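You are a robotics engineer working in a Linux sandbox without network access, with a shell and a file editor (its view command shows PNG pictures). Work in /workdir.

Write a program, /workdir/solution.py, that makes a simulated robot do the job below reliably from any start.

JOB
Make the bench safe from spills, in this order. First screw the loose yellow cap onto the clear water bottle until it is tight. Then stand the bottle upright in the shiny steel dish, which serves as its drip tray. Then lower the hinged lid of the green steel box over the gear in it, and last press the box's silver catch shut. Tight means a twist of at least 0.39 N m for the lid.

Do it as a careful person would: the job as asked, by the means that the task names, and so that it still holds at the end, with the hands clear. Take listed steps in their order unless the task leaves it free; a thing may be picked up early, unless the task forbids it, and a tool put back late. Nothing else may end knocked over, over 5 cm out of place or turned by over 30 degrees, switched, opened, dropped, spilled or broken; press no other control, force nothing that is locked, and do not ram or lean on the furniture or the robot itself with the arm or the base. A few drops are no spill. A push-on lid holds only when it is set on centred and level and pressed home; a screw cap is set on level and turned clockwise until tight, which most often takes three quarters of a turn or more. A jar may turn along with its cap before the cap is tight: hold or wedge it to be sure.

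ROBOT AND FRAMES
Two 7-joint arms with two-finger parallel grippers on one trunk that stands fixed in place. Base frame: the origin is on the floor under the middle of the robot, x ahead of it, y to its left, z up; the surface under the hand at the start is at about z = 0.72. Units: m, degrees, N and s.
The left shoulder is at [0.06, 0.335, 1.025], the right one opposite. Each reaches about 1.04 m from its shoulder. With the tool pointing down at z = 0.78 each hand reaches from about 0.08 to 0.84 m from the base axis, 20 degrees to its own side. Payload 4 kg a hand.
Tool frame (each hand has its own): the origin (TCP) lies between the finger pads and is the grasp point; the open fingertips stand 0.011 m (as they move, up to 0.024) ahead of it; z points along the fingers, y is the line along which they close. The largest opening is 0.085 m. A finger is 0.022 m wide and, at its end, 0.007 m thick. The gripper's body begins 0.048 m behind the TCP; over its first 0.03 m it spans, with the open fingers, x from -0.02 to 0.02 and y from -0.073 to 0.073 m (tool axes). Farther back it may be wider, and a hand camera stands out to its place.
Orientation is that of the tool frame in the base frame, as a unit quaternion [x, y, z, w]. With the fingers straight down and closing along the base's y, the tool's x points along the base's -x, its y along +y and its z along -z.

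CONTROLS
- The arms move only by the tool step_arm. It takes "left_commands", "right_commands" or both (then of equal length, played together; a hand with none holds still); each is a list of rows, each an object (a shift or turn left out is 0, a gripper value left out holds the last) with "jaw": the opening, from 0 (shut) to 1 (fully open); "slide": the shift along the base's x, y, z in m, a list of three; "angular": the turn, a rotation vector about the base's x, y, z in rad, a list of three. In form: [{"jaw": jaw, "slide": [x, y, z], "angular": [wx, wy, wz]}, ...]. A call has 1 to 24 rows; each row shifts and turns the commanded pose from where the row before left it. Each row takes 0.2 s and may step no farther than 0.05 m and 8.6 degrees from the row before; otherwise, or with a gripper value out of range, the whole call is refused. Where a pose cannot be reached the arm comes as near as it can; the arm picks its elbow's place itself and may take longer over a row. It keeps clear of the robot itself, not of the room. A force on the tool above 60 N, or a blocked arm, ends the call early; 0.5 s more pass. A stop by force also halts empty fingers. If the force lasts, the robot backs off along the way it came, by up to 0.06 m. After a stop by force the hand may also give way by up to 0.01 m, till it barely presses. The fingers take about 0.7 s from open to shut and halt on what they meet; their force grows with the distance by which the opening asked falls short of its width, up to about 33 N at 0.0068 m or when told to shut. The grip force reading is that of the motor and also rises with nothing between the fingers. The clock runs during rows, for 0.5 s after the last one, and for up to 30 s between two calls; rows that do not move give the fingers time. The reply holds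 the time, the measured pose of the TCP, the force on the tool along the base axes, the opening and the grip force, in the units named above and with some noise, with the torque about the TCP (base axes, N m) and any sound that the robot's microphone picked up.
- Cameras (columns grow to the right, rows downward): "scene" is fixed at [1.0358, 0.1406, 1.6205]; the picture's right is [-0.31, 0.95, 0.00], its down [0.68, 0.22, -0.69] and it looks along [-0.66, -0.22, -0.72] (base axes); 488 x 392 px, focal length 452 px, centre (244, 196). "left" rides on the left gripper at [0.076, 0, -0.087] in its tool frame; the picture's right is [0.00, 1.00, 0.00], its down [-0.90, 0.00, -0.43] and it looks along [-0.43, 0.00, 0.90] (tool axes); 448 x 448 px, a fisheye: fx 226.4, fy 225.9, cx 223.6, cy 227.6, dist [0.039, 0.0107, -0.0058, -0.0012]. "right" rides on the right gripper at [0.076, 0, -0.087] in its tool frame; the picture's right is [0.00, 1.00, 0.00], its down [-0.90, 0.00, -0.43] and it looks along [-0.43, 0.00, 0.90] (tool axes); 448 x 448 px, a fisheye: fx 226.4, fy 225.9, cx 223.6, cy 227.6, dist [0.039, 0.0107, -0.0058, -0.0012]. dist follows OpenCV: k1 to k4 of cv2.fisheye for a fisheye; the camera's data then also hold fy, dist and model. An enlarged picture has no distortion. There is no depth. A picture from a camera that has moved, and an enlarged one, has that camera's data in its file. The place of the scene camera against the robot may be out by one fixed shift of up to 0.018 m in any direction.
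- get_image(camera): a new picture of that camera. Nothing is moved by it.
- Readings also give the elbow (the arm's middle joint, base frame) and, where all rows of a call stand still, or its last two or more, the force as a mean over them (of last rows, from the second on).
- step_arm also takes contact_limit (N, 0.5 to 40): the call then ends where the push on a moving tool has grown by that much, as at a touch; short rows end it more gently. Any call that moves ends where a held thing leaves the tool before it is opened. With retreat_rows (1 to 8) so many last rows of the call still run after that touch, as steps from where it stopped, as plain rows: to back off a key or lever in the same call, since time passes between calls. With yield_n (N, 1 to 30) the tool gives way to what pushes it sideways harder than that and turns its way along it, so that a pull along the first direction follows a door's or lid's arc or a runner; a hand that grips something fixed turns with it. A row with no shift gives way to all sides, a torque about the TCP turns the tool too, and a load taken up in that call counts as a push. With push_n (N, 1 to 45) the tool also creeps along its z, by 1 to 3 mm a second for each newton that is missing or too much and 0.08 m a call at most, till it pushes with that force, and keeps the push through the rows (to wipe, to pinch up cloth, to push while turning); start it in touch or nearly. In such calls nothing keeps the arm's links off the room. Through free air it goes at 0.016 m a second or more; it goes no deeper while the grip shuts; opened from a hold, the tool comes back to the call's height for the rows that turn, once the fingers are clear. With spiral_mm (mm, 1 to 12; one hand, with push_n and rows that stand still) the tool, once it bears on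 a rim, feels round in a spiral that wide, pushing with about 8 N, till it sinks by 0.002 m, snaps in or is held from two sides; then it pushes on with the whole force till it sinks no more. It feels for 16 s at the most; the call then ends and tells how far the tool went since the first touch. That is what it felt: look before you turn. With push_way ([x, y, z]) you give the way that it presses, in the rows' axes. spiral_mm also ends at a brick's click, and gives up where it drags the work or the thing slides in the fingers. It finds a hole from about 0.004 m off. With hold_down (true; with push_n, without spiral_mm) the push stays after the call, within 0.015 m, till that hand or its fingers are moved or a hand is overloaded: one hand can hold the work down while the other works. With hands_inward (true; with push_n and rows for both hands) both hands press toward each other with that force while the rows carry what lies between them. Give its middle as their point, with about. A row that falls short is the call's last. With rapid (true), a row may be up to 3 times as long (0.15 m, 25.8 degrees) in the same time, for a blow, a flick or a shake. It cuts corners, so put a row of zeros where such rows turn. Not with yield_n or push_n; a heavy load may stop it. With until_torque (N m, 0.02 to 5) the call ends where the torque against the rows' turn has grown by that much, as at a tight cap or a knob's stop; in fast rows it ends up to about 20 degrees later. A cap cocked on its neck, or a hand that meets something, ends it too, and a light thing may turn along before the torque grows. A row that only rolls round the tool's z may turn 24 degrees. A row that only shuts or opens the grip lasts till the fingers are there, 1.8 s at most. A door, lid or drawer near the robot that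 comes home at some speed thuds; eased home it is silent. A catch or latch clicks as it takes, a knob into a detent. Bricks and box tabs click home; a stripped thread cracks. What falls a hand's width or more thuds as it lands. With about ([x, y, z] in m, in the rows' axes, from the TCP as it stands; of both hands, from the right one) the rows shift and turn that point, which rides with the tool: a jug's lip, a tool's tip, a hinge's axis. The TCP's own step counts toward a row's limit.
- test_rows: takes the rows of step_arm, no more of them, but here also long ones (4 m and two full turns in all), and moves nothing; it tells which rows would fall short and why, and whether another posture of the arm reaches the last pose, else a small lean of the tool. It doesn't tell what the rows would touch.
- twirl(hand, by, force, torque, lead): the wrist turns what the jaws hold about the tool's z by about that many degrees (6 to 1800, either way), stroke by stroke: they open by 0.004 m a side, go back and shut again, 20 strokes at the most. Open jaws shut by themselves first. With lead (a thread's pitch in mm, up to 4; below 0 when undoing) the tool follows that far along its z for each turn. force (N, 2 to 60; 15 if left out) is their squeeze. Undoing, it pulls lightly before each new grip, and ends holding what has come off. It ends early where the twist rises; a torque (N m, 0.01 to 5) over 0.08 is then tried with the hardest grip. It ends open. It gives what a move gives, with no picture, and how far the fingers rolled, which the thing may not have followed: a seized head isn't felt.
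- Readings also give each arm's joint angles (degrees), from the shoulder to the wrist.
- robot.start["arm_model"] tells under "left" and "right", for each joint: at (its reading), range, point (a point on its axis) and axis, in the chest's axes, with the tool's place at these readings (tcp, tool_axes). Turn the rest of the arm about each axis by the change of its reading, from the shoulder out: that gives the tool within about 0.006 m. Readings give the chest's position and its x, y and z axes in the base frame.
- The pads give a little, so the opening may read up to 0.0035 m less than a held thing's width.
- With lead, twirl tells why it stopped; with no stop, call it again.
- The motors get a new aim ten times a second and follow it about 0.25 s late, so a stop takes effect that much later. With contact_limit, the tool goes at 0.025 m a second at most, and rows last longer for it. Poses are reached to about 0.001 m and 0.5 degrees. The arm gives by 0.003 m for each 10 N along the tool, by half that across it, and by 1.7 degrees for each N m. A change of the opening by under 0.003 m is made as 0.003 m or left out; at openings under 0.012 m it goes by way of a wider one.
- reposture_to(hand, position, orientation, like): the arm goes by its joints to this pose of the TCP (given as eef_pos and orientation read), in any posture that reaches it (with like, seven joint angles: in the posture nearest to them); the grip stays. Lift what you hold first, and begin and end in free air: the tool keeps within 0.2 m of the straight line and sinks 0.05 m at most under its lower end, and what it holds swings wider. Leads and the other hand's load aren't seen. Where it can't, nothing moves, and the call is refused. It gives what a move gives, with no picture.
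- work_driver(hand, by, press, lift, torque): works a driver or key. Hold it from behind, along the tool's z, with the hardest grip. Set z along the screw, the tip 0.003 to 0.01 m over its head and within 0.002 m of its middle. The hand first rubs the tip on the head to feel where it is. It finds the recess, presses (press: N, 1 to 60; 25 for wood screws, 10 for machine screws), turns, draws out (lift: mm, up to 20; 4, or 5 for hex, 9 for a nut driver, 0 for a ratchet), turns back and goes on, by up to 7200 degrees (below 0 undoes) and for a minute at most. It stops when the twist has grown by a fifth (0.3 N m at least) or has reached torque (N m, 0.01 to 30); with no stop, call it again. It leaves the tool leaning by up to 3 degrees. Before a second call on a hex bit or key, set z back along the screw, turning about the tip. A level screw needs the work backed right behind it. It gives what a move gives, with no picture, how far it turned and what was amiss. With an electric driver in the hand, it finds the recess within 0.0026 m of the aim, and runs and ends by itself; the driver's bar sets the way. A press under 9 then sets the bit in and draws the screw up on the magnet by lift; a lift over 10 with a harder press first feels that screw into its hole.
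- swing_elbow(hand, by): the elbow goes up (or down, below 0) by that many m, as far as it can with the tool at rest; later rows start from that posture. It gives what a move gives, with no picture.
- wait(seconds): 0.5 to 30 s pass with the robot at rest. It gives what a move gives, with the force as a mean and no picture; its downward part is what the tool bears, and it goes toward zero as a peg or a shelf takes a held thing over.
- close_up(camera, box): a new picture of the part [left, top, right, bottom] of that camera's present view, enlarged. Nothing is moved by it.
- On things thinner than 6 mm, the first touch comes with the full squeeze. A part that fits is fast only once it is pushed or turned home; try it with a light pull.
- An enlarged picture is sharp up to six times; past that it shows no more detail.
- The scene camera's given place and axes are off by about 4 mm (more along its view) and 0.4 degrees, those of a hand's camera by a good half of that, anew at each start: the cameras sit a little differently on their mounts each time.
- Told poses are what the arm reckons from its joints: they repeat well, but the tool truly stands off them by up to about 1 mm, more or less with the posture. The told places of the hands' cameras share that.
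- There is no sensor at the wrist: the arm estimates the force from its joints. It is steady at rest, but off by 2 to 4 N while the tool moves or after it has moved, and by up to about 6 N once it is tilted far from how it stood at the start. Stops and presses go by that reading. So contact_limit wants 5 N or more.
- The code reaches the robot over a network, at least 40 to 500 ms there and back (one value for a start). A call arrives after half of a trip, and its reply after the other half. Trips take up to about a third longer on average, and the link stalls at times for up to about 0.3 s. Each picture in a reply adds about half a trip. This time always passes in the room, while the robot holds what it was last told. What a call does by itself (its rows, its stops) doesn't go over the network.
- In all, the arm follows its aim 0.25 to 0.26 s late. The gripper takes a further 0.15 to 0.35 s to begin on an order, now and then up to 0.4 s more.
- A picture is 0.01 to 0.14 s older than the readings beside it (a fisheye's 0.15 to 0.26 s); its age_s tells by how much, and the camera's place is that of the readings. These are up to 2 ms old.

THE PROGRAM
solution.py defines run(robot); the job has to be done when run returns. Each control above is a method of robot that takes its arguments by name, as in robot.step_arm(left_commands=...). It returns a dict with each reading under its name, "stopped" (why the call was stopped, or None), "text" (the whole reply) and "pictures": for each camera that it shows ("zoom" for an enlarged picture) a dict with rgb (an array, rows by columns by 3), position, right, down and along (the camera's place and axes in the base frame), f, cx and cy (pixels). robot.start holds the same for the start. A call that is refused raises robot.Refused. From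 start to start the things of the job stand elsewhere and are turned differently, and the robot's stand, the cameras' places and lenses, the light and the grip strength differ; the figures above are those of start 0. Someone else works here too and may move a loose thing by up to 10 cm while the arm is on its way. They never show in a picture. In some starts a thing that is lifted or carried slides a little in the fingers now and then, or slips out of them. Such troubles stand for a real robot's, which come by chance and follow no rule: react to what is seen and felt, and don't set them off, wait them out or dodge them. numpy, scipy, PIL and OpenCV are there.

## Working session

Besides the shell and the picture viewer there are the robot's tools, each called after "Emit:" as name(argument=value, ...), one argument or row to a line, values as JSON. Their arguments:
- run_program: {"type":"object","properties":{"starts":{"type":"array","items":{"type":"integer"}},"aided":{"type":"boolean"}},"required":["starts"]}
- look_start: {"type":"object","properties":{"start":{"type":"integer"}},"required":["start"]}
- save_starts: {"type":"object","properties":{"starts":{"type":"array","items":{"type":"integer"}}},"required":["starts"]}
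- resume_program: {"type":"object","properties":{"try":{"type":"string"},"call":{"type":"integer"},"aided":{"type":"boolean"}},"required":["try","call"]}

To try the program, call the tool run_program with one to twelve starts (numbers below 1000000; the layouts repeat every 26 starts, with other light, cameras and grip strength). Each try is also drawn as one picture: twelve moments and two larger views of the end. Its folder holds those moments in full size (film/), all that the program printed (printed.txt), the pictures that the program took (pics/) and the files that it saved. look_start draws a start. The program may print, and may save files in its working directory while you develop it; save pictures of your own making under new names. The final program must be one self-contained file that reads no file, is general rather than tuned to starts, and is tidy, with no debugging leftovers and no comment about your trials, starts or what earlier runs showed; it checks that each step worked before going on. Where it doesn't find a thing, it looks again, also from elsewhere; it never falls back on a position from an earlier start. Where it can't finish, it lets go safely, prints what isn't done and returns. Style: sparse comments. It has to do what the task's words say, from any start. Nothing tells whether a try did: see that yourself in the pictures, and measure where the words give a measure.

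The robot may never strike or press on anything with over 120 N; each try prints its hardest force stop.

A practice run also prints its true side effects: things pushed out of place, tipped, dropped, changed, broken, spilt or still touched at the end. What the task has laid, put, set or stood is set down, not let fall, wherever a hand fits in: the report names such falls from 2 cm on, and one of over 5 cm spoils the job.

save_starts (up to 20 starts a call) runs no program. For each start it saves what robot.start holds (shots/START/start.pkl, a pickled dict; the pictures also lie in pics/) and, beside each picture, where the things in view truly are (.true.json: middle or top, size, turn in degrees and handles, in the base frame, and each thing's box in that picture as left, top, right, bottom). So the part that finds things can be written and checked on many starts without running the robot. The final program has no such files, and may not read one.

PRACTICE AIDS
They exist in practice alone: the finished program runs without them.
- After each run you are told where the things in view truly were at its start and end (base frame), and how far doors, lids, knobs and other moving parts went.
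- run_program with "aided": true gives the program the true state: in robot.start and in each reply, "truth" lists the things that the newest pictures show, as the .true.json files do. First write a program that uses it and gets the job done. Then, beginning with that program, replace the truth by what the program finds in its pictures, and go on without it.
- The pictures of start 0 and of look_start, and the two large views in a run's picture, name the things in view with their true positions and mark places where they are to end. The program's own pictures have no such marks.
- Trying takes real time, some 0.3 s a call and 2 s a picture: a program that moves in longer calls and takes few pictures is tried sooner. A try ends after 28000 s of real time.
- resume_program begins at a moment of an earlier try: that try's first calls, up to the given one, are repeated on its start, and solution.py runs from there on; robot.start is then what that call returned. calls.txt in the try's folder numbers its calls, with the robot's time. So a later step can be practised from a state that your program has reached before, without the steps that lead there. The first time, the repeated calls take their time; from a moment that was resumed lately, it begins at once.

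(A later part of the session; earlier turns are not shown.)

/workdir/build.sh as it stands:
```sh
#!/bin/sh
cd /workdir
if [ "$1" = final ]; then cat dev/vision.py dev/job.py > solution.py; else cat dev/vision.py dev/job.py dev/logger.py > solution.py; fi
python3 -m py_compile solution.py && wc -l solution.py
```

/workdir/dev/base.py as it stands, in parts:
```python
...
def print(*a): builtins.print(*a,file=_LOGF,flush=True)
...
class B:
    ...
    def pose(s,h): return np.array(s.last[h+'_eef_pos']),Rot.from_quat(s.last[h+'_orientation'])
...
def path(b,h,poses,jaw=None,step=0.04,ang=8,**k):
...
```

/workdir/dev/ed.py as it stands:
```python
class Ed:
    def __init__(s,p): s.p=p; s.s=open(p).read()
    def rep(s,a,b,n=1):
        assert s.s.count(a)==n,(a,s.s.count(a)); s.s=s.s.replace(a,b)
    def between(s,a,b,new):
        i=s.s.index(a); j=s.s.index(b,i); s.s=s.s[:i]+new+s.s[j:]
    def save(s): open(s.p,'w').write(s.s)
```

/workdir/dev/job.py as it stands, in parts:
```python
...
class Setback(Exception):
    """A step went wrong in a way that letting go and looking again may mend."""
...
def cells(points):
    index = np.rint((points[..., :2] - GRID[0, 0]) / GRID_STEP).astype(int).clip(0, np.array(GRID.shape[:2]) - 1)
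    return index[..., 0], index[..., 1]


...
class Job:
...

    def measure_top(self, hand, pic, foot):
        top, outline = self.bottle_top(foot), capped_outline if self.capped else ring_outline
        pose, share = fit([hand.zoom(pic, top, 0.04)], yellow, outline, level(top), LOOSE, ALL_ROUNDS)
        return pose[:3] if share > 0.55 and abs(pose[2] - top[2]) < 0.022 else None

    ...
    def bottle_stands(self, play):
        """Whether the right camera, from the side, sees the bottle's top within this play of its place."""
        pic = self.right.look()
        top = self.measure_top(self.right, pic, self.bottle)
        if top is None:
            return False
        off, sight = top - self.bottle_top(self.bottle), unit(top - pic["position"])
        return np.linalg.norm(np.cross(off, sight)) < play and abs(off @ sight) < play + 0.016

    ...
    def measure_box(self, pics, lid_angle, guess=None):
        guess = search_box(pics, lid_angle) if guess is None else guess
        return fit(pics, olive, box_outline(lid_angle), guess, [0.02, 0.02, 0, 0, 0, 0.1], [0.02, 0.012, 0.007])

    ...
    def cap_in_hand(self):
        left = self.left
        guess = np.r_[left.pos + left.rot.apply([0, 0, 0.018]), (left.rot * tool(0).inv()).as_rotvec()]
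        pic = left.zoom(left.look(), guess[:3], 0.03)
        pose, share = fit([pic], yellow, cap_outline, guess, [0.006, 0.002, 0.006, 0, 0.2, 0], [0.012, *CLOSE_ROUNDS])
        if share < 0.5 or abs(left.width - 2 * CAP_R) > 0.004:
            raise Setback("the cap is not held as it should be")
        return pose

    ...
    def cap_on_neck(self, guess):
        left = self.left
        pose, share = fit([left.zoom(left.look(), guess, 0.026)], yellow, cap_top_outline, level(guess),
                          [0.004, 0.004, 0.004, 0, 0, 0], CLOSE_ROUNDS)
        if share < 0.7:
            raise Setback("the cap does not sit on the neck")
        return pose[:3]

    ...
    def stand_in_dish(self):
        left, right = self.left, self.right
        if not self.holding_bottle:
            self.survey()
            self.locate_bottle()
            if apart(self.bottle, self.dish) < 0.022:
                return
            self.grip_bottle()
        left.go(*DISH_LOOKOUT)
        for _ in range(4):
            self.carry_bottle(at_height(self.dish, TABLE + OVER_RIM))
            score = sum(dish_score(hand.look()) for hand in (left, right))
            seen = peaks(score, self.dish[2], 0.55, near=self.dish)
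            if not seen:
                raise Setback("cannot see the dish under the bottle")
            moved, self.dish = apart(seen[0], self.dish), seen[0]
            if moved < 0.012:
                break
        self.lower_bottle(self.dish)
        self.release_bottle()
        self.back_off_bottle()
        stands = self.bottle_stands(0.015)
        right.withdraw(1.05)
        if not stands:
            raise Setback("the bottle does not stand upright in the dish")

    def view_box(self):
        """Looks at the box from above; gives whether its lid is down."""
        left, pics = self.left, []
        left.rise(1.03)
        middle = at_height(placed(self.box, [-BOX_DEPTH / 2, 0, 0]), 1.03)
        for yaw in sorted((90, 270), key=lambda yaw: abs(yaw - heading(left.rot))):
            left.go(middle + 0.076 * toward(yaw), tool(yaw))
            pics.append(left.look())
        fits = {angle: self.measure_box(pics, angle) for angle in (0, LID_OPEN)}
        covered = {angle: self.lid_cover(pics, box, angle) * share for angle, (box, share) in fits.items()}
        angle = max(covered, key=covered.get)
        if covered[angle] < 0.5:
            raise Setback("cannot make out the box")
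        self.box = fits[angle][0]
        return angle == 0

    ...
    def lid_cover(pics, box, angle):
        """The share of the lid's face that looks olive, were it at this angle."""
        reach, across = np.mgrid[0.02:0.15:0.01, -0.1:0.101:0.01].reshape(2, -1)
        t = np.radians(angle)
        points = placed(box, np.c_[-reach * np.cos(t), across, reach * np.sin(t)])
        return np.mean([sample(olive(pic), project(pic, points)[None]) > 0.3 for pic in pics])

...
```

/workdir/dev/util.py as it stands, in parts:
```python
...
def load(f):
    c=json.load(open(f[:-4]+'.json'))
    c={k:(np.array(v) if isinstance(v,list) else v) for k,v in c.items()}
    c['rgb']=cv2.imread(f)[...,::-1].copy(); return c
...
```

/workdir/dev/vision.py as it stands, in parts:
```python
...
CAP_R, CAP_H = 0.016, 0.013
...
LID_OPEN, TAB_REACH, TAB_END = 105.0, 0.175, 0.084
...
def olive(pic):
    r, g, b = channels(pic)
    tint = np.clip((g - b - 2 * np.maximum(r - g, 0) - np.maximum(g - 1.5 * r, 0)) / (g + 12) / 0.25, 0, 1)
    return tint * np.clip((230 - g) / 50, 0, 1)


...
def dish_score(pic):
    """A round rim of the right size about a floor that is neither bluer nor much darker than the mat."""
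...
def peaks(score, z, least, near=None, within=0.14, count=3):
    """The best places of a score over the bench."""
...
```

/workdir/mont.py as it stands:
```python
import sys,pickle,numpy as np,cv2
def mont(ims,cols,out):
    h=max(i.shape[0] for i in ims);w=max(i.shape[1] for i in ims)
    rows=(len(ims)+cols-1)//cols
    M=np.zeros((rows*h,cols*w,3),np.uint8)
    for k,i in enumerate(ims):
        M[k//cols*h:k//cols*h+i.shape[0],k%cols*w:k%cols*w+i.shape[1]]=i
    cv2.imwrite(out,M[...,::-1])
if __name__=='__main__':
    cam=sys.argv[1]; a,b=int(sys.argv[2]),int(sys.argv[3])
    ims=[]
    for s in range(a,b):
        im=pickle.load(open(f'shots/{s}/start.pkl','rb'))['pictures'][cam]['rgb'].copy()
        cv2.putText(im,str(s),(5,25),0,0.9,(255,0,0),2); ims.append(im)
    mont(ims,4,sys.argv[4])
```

View /tmp/a.png

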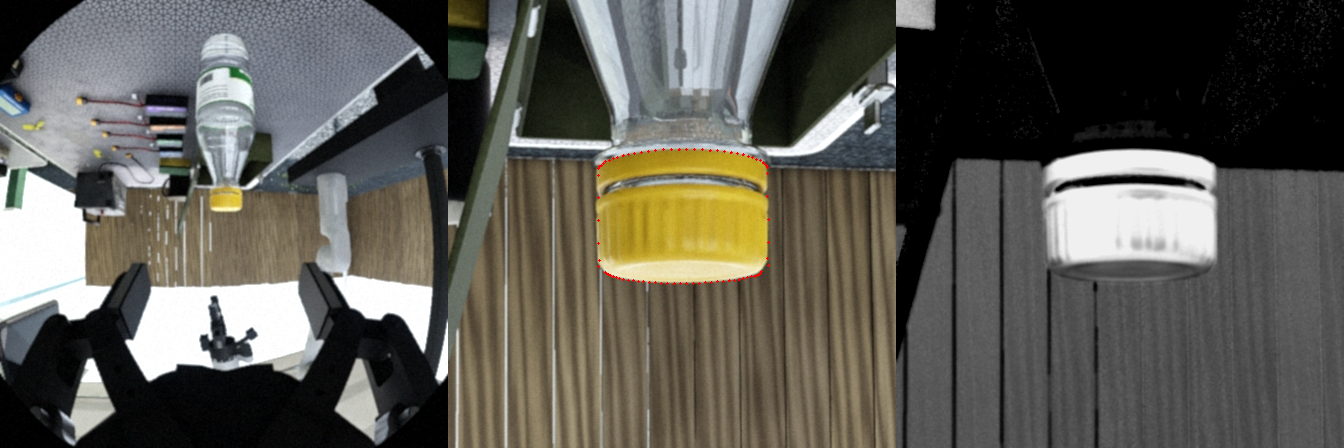

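```bash
cd /workdir/dev && cat > marg.py <<'EOF'
import sys,re,collections,numpy as np
D=collections.defaultdict(list)
for d in sys.argv[1:]:
    for l in open(d+'/dev.txt'):
        if l.startswith('FIT') and 'label' not in l:
            w=l.split(); k=w[1]
            if 'measure_cap' in k and 'rot [0. 0. 0.]' not in l: k+='(edge)'
            D[k].append((float(w[-1]),d.split('/')[-1].replace('start','')))
for k,v in sorted(D.items()):
    v.sort(); print(k,len(v),'med',v[len(v)//2][0],' '.join('%.2f@%s'%x for x in v[:5]) if 'search' not in k else np.histogram([x[0] for x in v],np.arange(0,1.11,.1))[0])
EOF
python3 marg.py ../runs/02[4678]_*; cat > dsc.py <<'EOF'
from tv import *
exec(open('/workdir/dev/job.py').read())
def arr(p): return {k:np.asarray(v) if isinstance(v,list) else v for k,v in p.items()}
for d in sys.argv[1:]:
    L=pickle.load(open(d+'/log.pkl','rb'))
    S=[e for e in L if e['tag']=='survey'][:4]; sc=np.sort([dish_score(arr(e['pic'])) for e in S],0)[-2:].mean(0)
    P=peaks(sc,0.73,0.05); out=['%.2f'%sc[cells(p)] for p in P[:2]]
    S=[e for e in L if e['tag']=='stand_in_dish'][:2]
    if S:
        s2=sum(dish_score(arr(e['pic'])) for e in S); P2=peaks(s2,0.73,0.05,near=P[0]); out+=['|']+['%.2f'%s2[cells(p)] for p in P2[:2]]
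    print(d[-3:],*out,end=';  ',flush=True)
EOF
ls -d ../runs/02[68]_* | xargs -P 4 -n 6 python3 dsc.py
```

```text
bottle_stands/measure_top 32 med 0.91 0.00@026_111 0.80@024_22 0.80@028_113 0.84@026_108 0.84@028_112
catch_is_shut 32 med 1.0 1.00@024_16 1.00@024_21 1.00@024_22 1.00@024_23 1.00@024_26
check_box_in_place/measure_box 62 med 0.59 0.45@028_112 0.50@024_22 0.50@026_106 0.50@028_117 0.52@026_102
grip_bottle/bottle_stands/measure_top 187 med 0.86 0.51@028_123 0.51@028_123 0.51@028_123 0.52@028_123 0.52@028_123
locate_bottle/measure_bottle/measure_top 57 med 1.0 0.98@026_110 1.00@024_16 1.00@024_21 1.00@024_22 1.00@024_23
measure_neck 84 med 0.9 0.79@024_21 0.83@024_21 0.83@026_106 0.83@028_120 0.86@026_100
pick_cap/cap_in_hand 42 med 0.76 0.72@026_102 0.72@026_102 0.72@026_103 0.72@026_110 0.72@028_121
pick_cap/look_at_cap/measure_cap 138 med 1.0 0.21@027_103 0.29@026_103 0.32@026_103 0.33@026_103 0.42@026_103
pick_cap/look_at_cap/measure_cap(edge) 36 med 0.89 0.17@026_103 0.20@027_103 0.26@026_103 0.28@026_103 0.32@027_103
seat_cap/line_up_cap/cap_in_hand 99 med 0.78 0.57@028_113 0.60@026_105 0.60@027_105 0.61@026_105 0.61@028_112
survey/measure_box 68 med 0.84 0.54@024_23 0.54@028_114 0.61@028_117 0.62@026_110 0.63@028_113
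survey/search_bottle/measure_bottle/measure_top 215 med 0.12 [88 36 17  8  3  6  0  0 16  7 34]
survey/search_cap/measure_cap 182 med 0.33 [12 23 53 34 11  2  1  1  1  3 41]
survey/search_cap/measure_cap(edge) 801 med 0.32 [ 29  88 252 166 136 103   1  14  12   0   0]
tighten/cap_on_neck 66 med 1.0 0.79@028_112 0.82@027_105 0.84@026_105 0.89@024_22 0.89@027_105
view_box/measure_box 124 med 0.7 0.32@026_102 0.33@024_23 0.34@026_101 0.34@026_103 0.34@026_105
118 0.53 0.33 | 0.76 0.49;  100 0.52 0.30 | 0.61 0.29;  106 0.62 0.33 | 0.79 0.29;  112 0.68 0.30 | 0.85 0.33;  119 0.70 0.34 | 0.74 0.26;  113 0.56 0.33 | 0.70 0.27;  107 0.66 0.29 | 0.80 0.34;  101 0.58 0.31 | 0.75 0.32;  120 0.65 0.33 | 0.70 0.33;  114 0.66 0.30 | 0.89 0.35;  108 0.64 0.33 | 0.80 0.28;  121 0.67 0.33 | 0.73 0.34;  102 0.63 0.30 | 0.72 0.25;  109 0.58 0.30 | 0.70 0.33;  115 0.66 0.35 | 0.90 0.36;  122 0.62 0.31 | 0.79 0.32;  103 0.64 0.33 | 0.81 0.33;  110 0.63 0.34 | 0.80 0.36;  123 0.64 0.35;  116 0.61 0.27 | 0.73 0.33;  104 0.54 0.30 | 0.86 0.32;  111 0.53 0.31 | 0.65 0.37;  117 0.55 0.32 | 0.70 0.37;  105 0.61 0.32 | 0.81 0.32;  
```

```bash
cd /workdir && grep "lower_lid\|view_box" runs/028_start114/dev.txt | cut -c1-250; grep "lower_lid" runs/028_start115/dev.txt | cut -c1-200; cd dev; cat > /tmp/x.py <<'EOF'
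import sys; sys.path.insert(0,'/workdir/dev')
from tv import *
exec(open('/workdir/dev/job.py').read())
def arr(p): return {k:np.asarray(v) if isinstance(v,list) else v for k,v in p.items()}
J=Job.__new__(Job)
for d in sys.argv[1:]:
    L=pickle.load(open(d+'/log.pkl','rb')); S=[arr(e['pic']) for e in L if e['tag'].endswith('view_box')]; out=[]
    for pics in zip(S[::2],S[1::2]):
        fits={a:J.measure_box(pics,a) for a in (0,LID_OPEN)}
        out.append('/'.join('%.2f'%(J.lid_cover(pics,b,a)*s) for a,(b,s) in fits.items()))
    print(d[-3:],*out,end=';  ',flush=True)
EOF
ls -d ../runs/02[68]_* | xargs -P 4 -n 6 python3 /tmp/x.py
```

```text
CALL 145 lower_lid step_arm left t 177.4 [0.4995, 0.0005, 1.1597] w 0.0431 F [-1.9, -0.1, -0.9] j [25, 26, -27, 57, 18, 87, 155] 
CALL 146 view_box step_arm left t 181.2 [0.5411, 0.3252, 1.0302] w 0.0431 F [1.0, -0.5, 0.3] j [-1, 25, -1, 78, 0, 78, 89] 
CALL 148 view_box step_arm left t 186.8 [0.5407, 0.1732, 1.0296] w 0.0431 F [0.9, 1.3, -1.6] j [39, 30, 37, 74, -18, 82, -93] 
FIT view_box/measure_box 79 olive [0.6224 0.2508 0.79  ] d [ 4.4 -3.2  0. ] rot [0.  0.  0.1] q 0.64
FIT view_box/measure_box 79 olive [0.6232 0.2508 0.79  ] d [ 5.2 -3.2  0. ] rot [0.  0.  0.2] q 0.84
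CALL 150 lower_lid step_arm left t 189.4 [0.6679, 0.3466, 1.0265] w 0.0431 F [0.0, -0.7, -0.5] j [5, 45, 32, 48, -32, 94, -75] 
CALL 152 lower_lid step_arm left t 195.1 [0.6672, 0.3395, 0.9792] w 0.0431 F [-1.5, 1.6, 0.7] j [7, 45, 32, 56, -32, 86, -73] 
CALL 153 lower_lid step_arm left t 197.1 [0.6681, 0.3379, 0.9678] w 0.0431 F [0.9, -1.3, -3.3] j [8, 46, 32, 57, -32, 84, -73] 
CALL 154 lower_lid step_arm left t 198.3 [0.6679, 0.3376, 0.9671] w 0.0224 F [0.9, -1.5, -3.7] j [8, 46, 31, 57, -32, 84, -73] 
CALL 155 lower_lid step_arm left t 203.8 [0.4926, 0.3362, 0.9126] w 0.0224 F [0.6, -0.6, -0.1] j [-24, 38, 12, 103, -53, 76, 12] 
CALL 156 lower_lid step_arm left t 205.8 [0.4563, 0.3346, 0.8583] w 0.0224 F [-1.7, -1.5, -0.5] j [-31, 45, 7, 110, -55, 72, 48] 
CALL 157 lower_lid step_arm left t 209.1 [0.4453, 0.3348, 0.8175] w 0.0228 F [-0.4, 1.1, 0.5] j [-35, 50, 3, 111, -55, 66, 68] 
CALL 158 lower_lid step_arm left t 214.5 [0.4434, 0.3337, 0.8012] w 0.0224 F [-0.8, -1.2, 2.3] j [-36, 53, 2, 111, -55, 65, 75] EXTRA ['heard: thud']
CALL 159 lower_lid step_arm left t 215.8 [0.4432, 0.3337, 0.8011] w 0.0431 F [0.2, -2.1, 2.5] j [-36, 53, 1, 111, -56, 64, 76] 
CALL 160 lower_lid step_arm left t 217.0 [0.4131, 0.3334, 0.8012] w 0.0431 F [2.1, -0.9, -0.8] j [-38, 52, 2, 116, -55, 63, 80] 
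CALL 161 view_box step_arm left t 219.0 [0.4125, 0.3331, 1.0308] w 0.0431 F [-2.5, -2.3, -1.5] j [-37, 22, 3, 109, -46, 87, 51] 
CALL 162 view_box step_arm left t 223.4 [0.5426, 0.1753, 1.0305] w 0.0431 F [-1.9, -1.2, -0.5] j [29, 28, 20, 73, -9, 80, -100] 
CALL 164 view_box step_arm left t 228.9 [0.5433, 0.3263, 1.0299] w 0.0431 F [0.6, -0.4, 0.2] j [-10, 26, -17, 77, 8, 78, 83] 
FIT view_box/measure_box 82 olive [0.623 0.251 0.79 ] d [-3. -1.  0.] rot [0.  0.  0.3] q 0.76
FIT view_box/measure_box 82 olive [0.6225 0.2505 0.79  ] d [ 6.5 -1.5  0. ] rot [0.  0.  0.1] q 0.39
CALL 138 lower_lid step_arm left t 206.6 [0.4997, 0.0004, 1.1595] w 0.0432 F [-1.1, 0.0, -1.2] j [25, 26, -26, 57, 17, 87, 155] 
CALL 143 lower_lid step_arm left t 220.1 [0.6668, 0.3453, 1.0257] w 0.0432 F [0.4, 0.0, -0.1] j [6, 45, 32, 48, -32, 94, -75] 
CALL 145 lower_lid step_arm left t 226.2 [0.6692, 0.3357, 0.9804] w 0.0432 F [0.3, 0.8, -0.3] j [8, 46, 32, 55, -32, 86, -74] 
CALL 146 lower_lid step_arm left t 228.3 [0.6701, 0.3334, 0.9695] w 0.0432 F [1.5, -0.1, -0.8] j [8, 46, 32, 56, -32, 85, -74] 
CALL 147 lower_lid step_arm left t 229.9 [0.67, 0.3334, 0.9694] w 0.0224 F [1.6, 0.0, -0.9] j [8, 46, 32, 56, -32, 85, -74] 
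CALL 148 lower_lid step_arm left t 235.6 [0.4864, 0.3348, 0.9057] w 0.0224 F [-0.1, 2.7, -2.6] j [-24, 39, 11, 105, -54, 75, 18] 
CALL 149 lower_lid step_arm left t 237.6 [0.4566, 0.3335, 0.8584] w 0.0224 F [-0.2, 1.8, -3.5] j [-32, 45, 6, 110, -55, 71, 47] 
CALL 150 lower_lid step_arm left t 241.1 [0.445, 0.3345, 0.8173] w 0.0224 F [0.4, 2.5, -3.8] j [-35, 50, 3, 111, -56, 67, 68] 
CALL 151 lower_lid step_arm left t 246.7 [0.4428, 0.3327, 0.8014] w 0.0224 F [0.2, 1.6, -2.2] j [-36, 53, 2, 111, -55, 65, 76] 
CALL 152 lower_lid step_arm left t 248.2 [0.4427, 0.3326, 0.8014] w 0.0432 F [0.7, 2.4, -3.1] j [-35, 52, 2, 111, -56, 64, 76] 
CALL 153 lower_lid step_arm left t 249.6 [0.4133, 0.3329, 0.8014] w 0.0432 F [1.5, 0.1, -1.6] j [-38, 51, 2, 116, -55, 63, 80] 
112 0.39/0.85 0.84/0.07;  118 0.36/0.80 0.86/0.04;  106 0.29/0.71 0.64/0.07;  100 0.29/0.83 0.66/0.04;  119 0.21/0.78 0.87/0.02;  113 0.18/0.56 0.64/0.03;  107 0.24/0.78 0.75/0.03;  101 0.21/0.59 0.51/0.02;  114 0.19/0.57 0.42/0.01;  120 0.24/0.59 0.50/0.06;  108 0.26/0.80 0.89/0.02;  102 0.19/0.50 0.45/0.03;  121 0.28/0.67 0.80/0.07;  115 0.19/0.55 0.45/0.02;  109 0.32/0.79 0.65/0.07;  103 0.25/0.66 0.64/0.03;  122 0.19/0.56 0.67/0.04;  123;  116 0.28/0.52 0.58/0.03;  110 0.19/0.61 0.44/0.03;  111;  117 0.22/0.56 0.53/0.02;  104 0.29/0.70 0.66/0.03;  105 0.34/0.83 0.80/0.07;  
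```

```bash
cd /workdir/dev; cat > /tmp/x.py <<'EOF'
import sys; sys.path.insert(0,'/workdir/dev')
from tv import *
ims=[]
for d in ('028_start114','026_start102','026_start110'):
    L=pickle.load(open('/workdir/runs/'+d+'/log.pkl','rb')); S=[e['pic'] for e in L if e['tag'].endswith('view_box')]
    for p in (S[0],S[2]): ims+=[p['rgb'],np.dstack([(olive(p)*250).astype(np.uint8)]*3)]
mont(ims,4,'/tmp/a.png')
EOF
python3 /tmp/x.py
```

```text
(no output)
```

View /tmp/a.png

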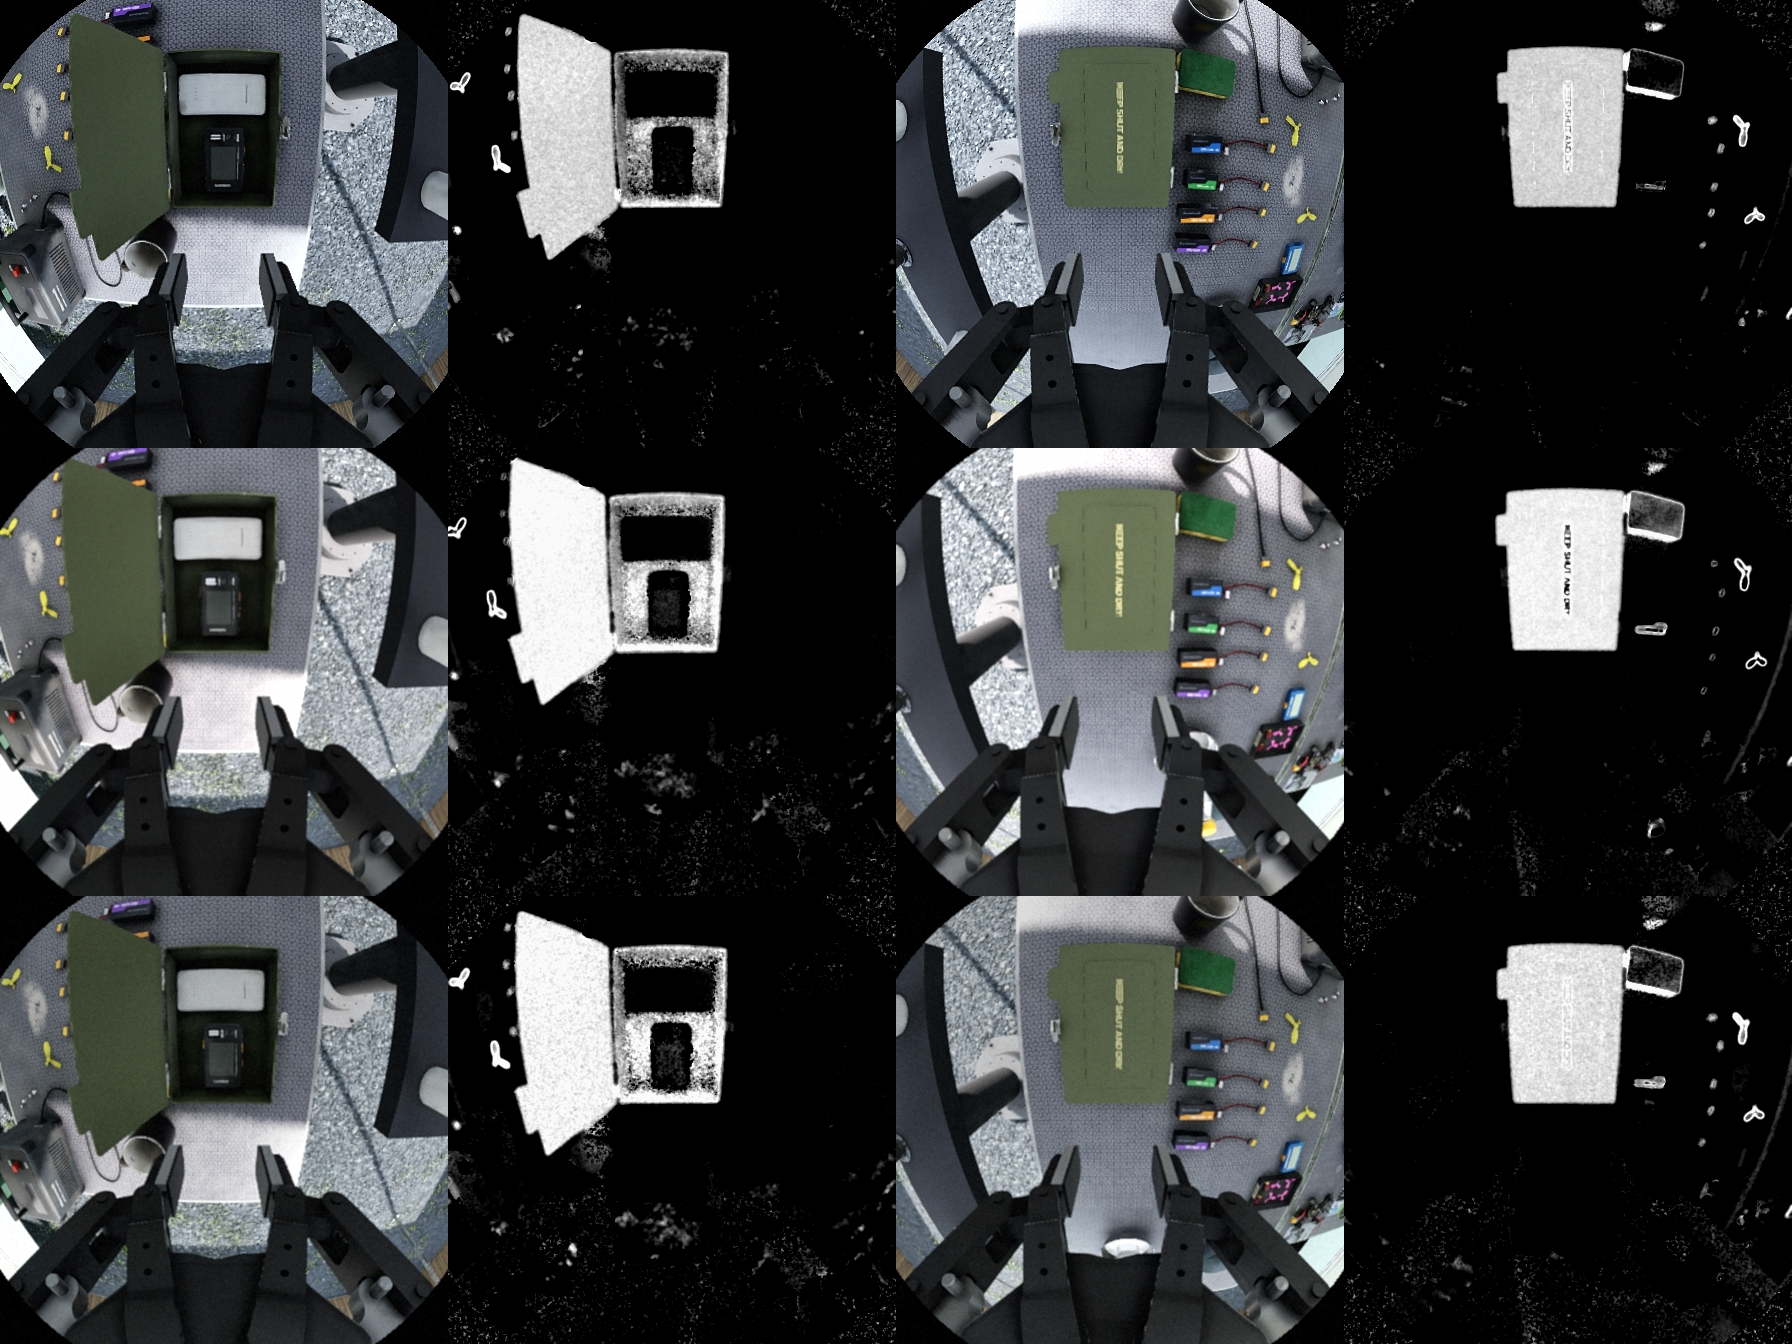

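```bash
cd /workdir/dev && cat > e14.py <<'EOF'
from ed import Ed
e=Ed('job.py')
e.rep('def measure_top(self, hand, pic, foot):','def measure_top(self, hand, pic, foot, least=0.55):')
e.rep('return pose[:3] if share > 0.55 and abs(pose[2] - top[2])','return pose[:3] if share > least and abs(pose[2] - top[2])')
e.rep('top = self.measure_top(self.right, pic, self.bottle)','top = self.measure_top(self.right, pic, self.bottle, least=0.35)')
e.rep('peaks(score, self.dish[2], 0.55, near=self.dish)','peaks(score, self.dish[2], 0.48, near=self.dish)')
e.rep('if share < 0.5 or abs(left.width - 2 * CAP_R) > 0.004:','if share < 0.42 or abs(left.width - 2 * CAP_R) > 0.004:')
e.rep('''        if share < 0.7:
            raise Setback("the cap does not sit''','''        if share < 0.6:
            raise Setback("the cap does not sit''')
e.rep('if covered[angle] < 0.5:','if covered[angle] < 0.4:')
e.save()
EOF
python3 e14.py && cd .. && ./build.sh
```

```text
1226 solution.py
```

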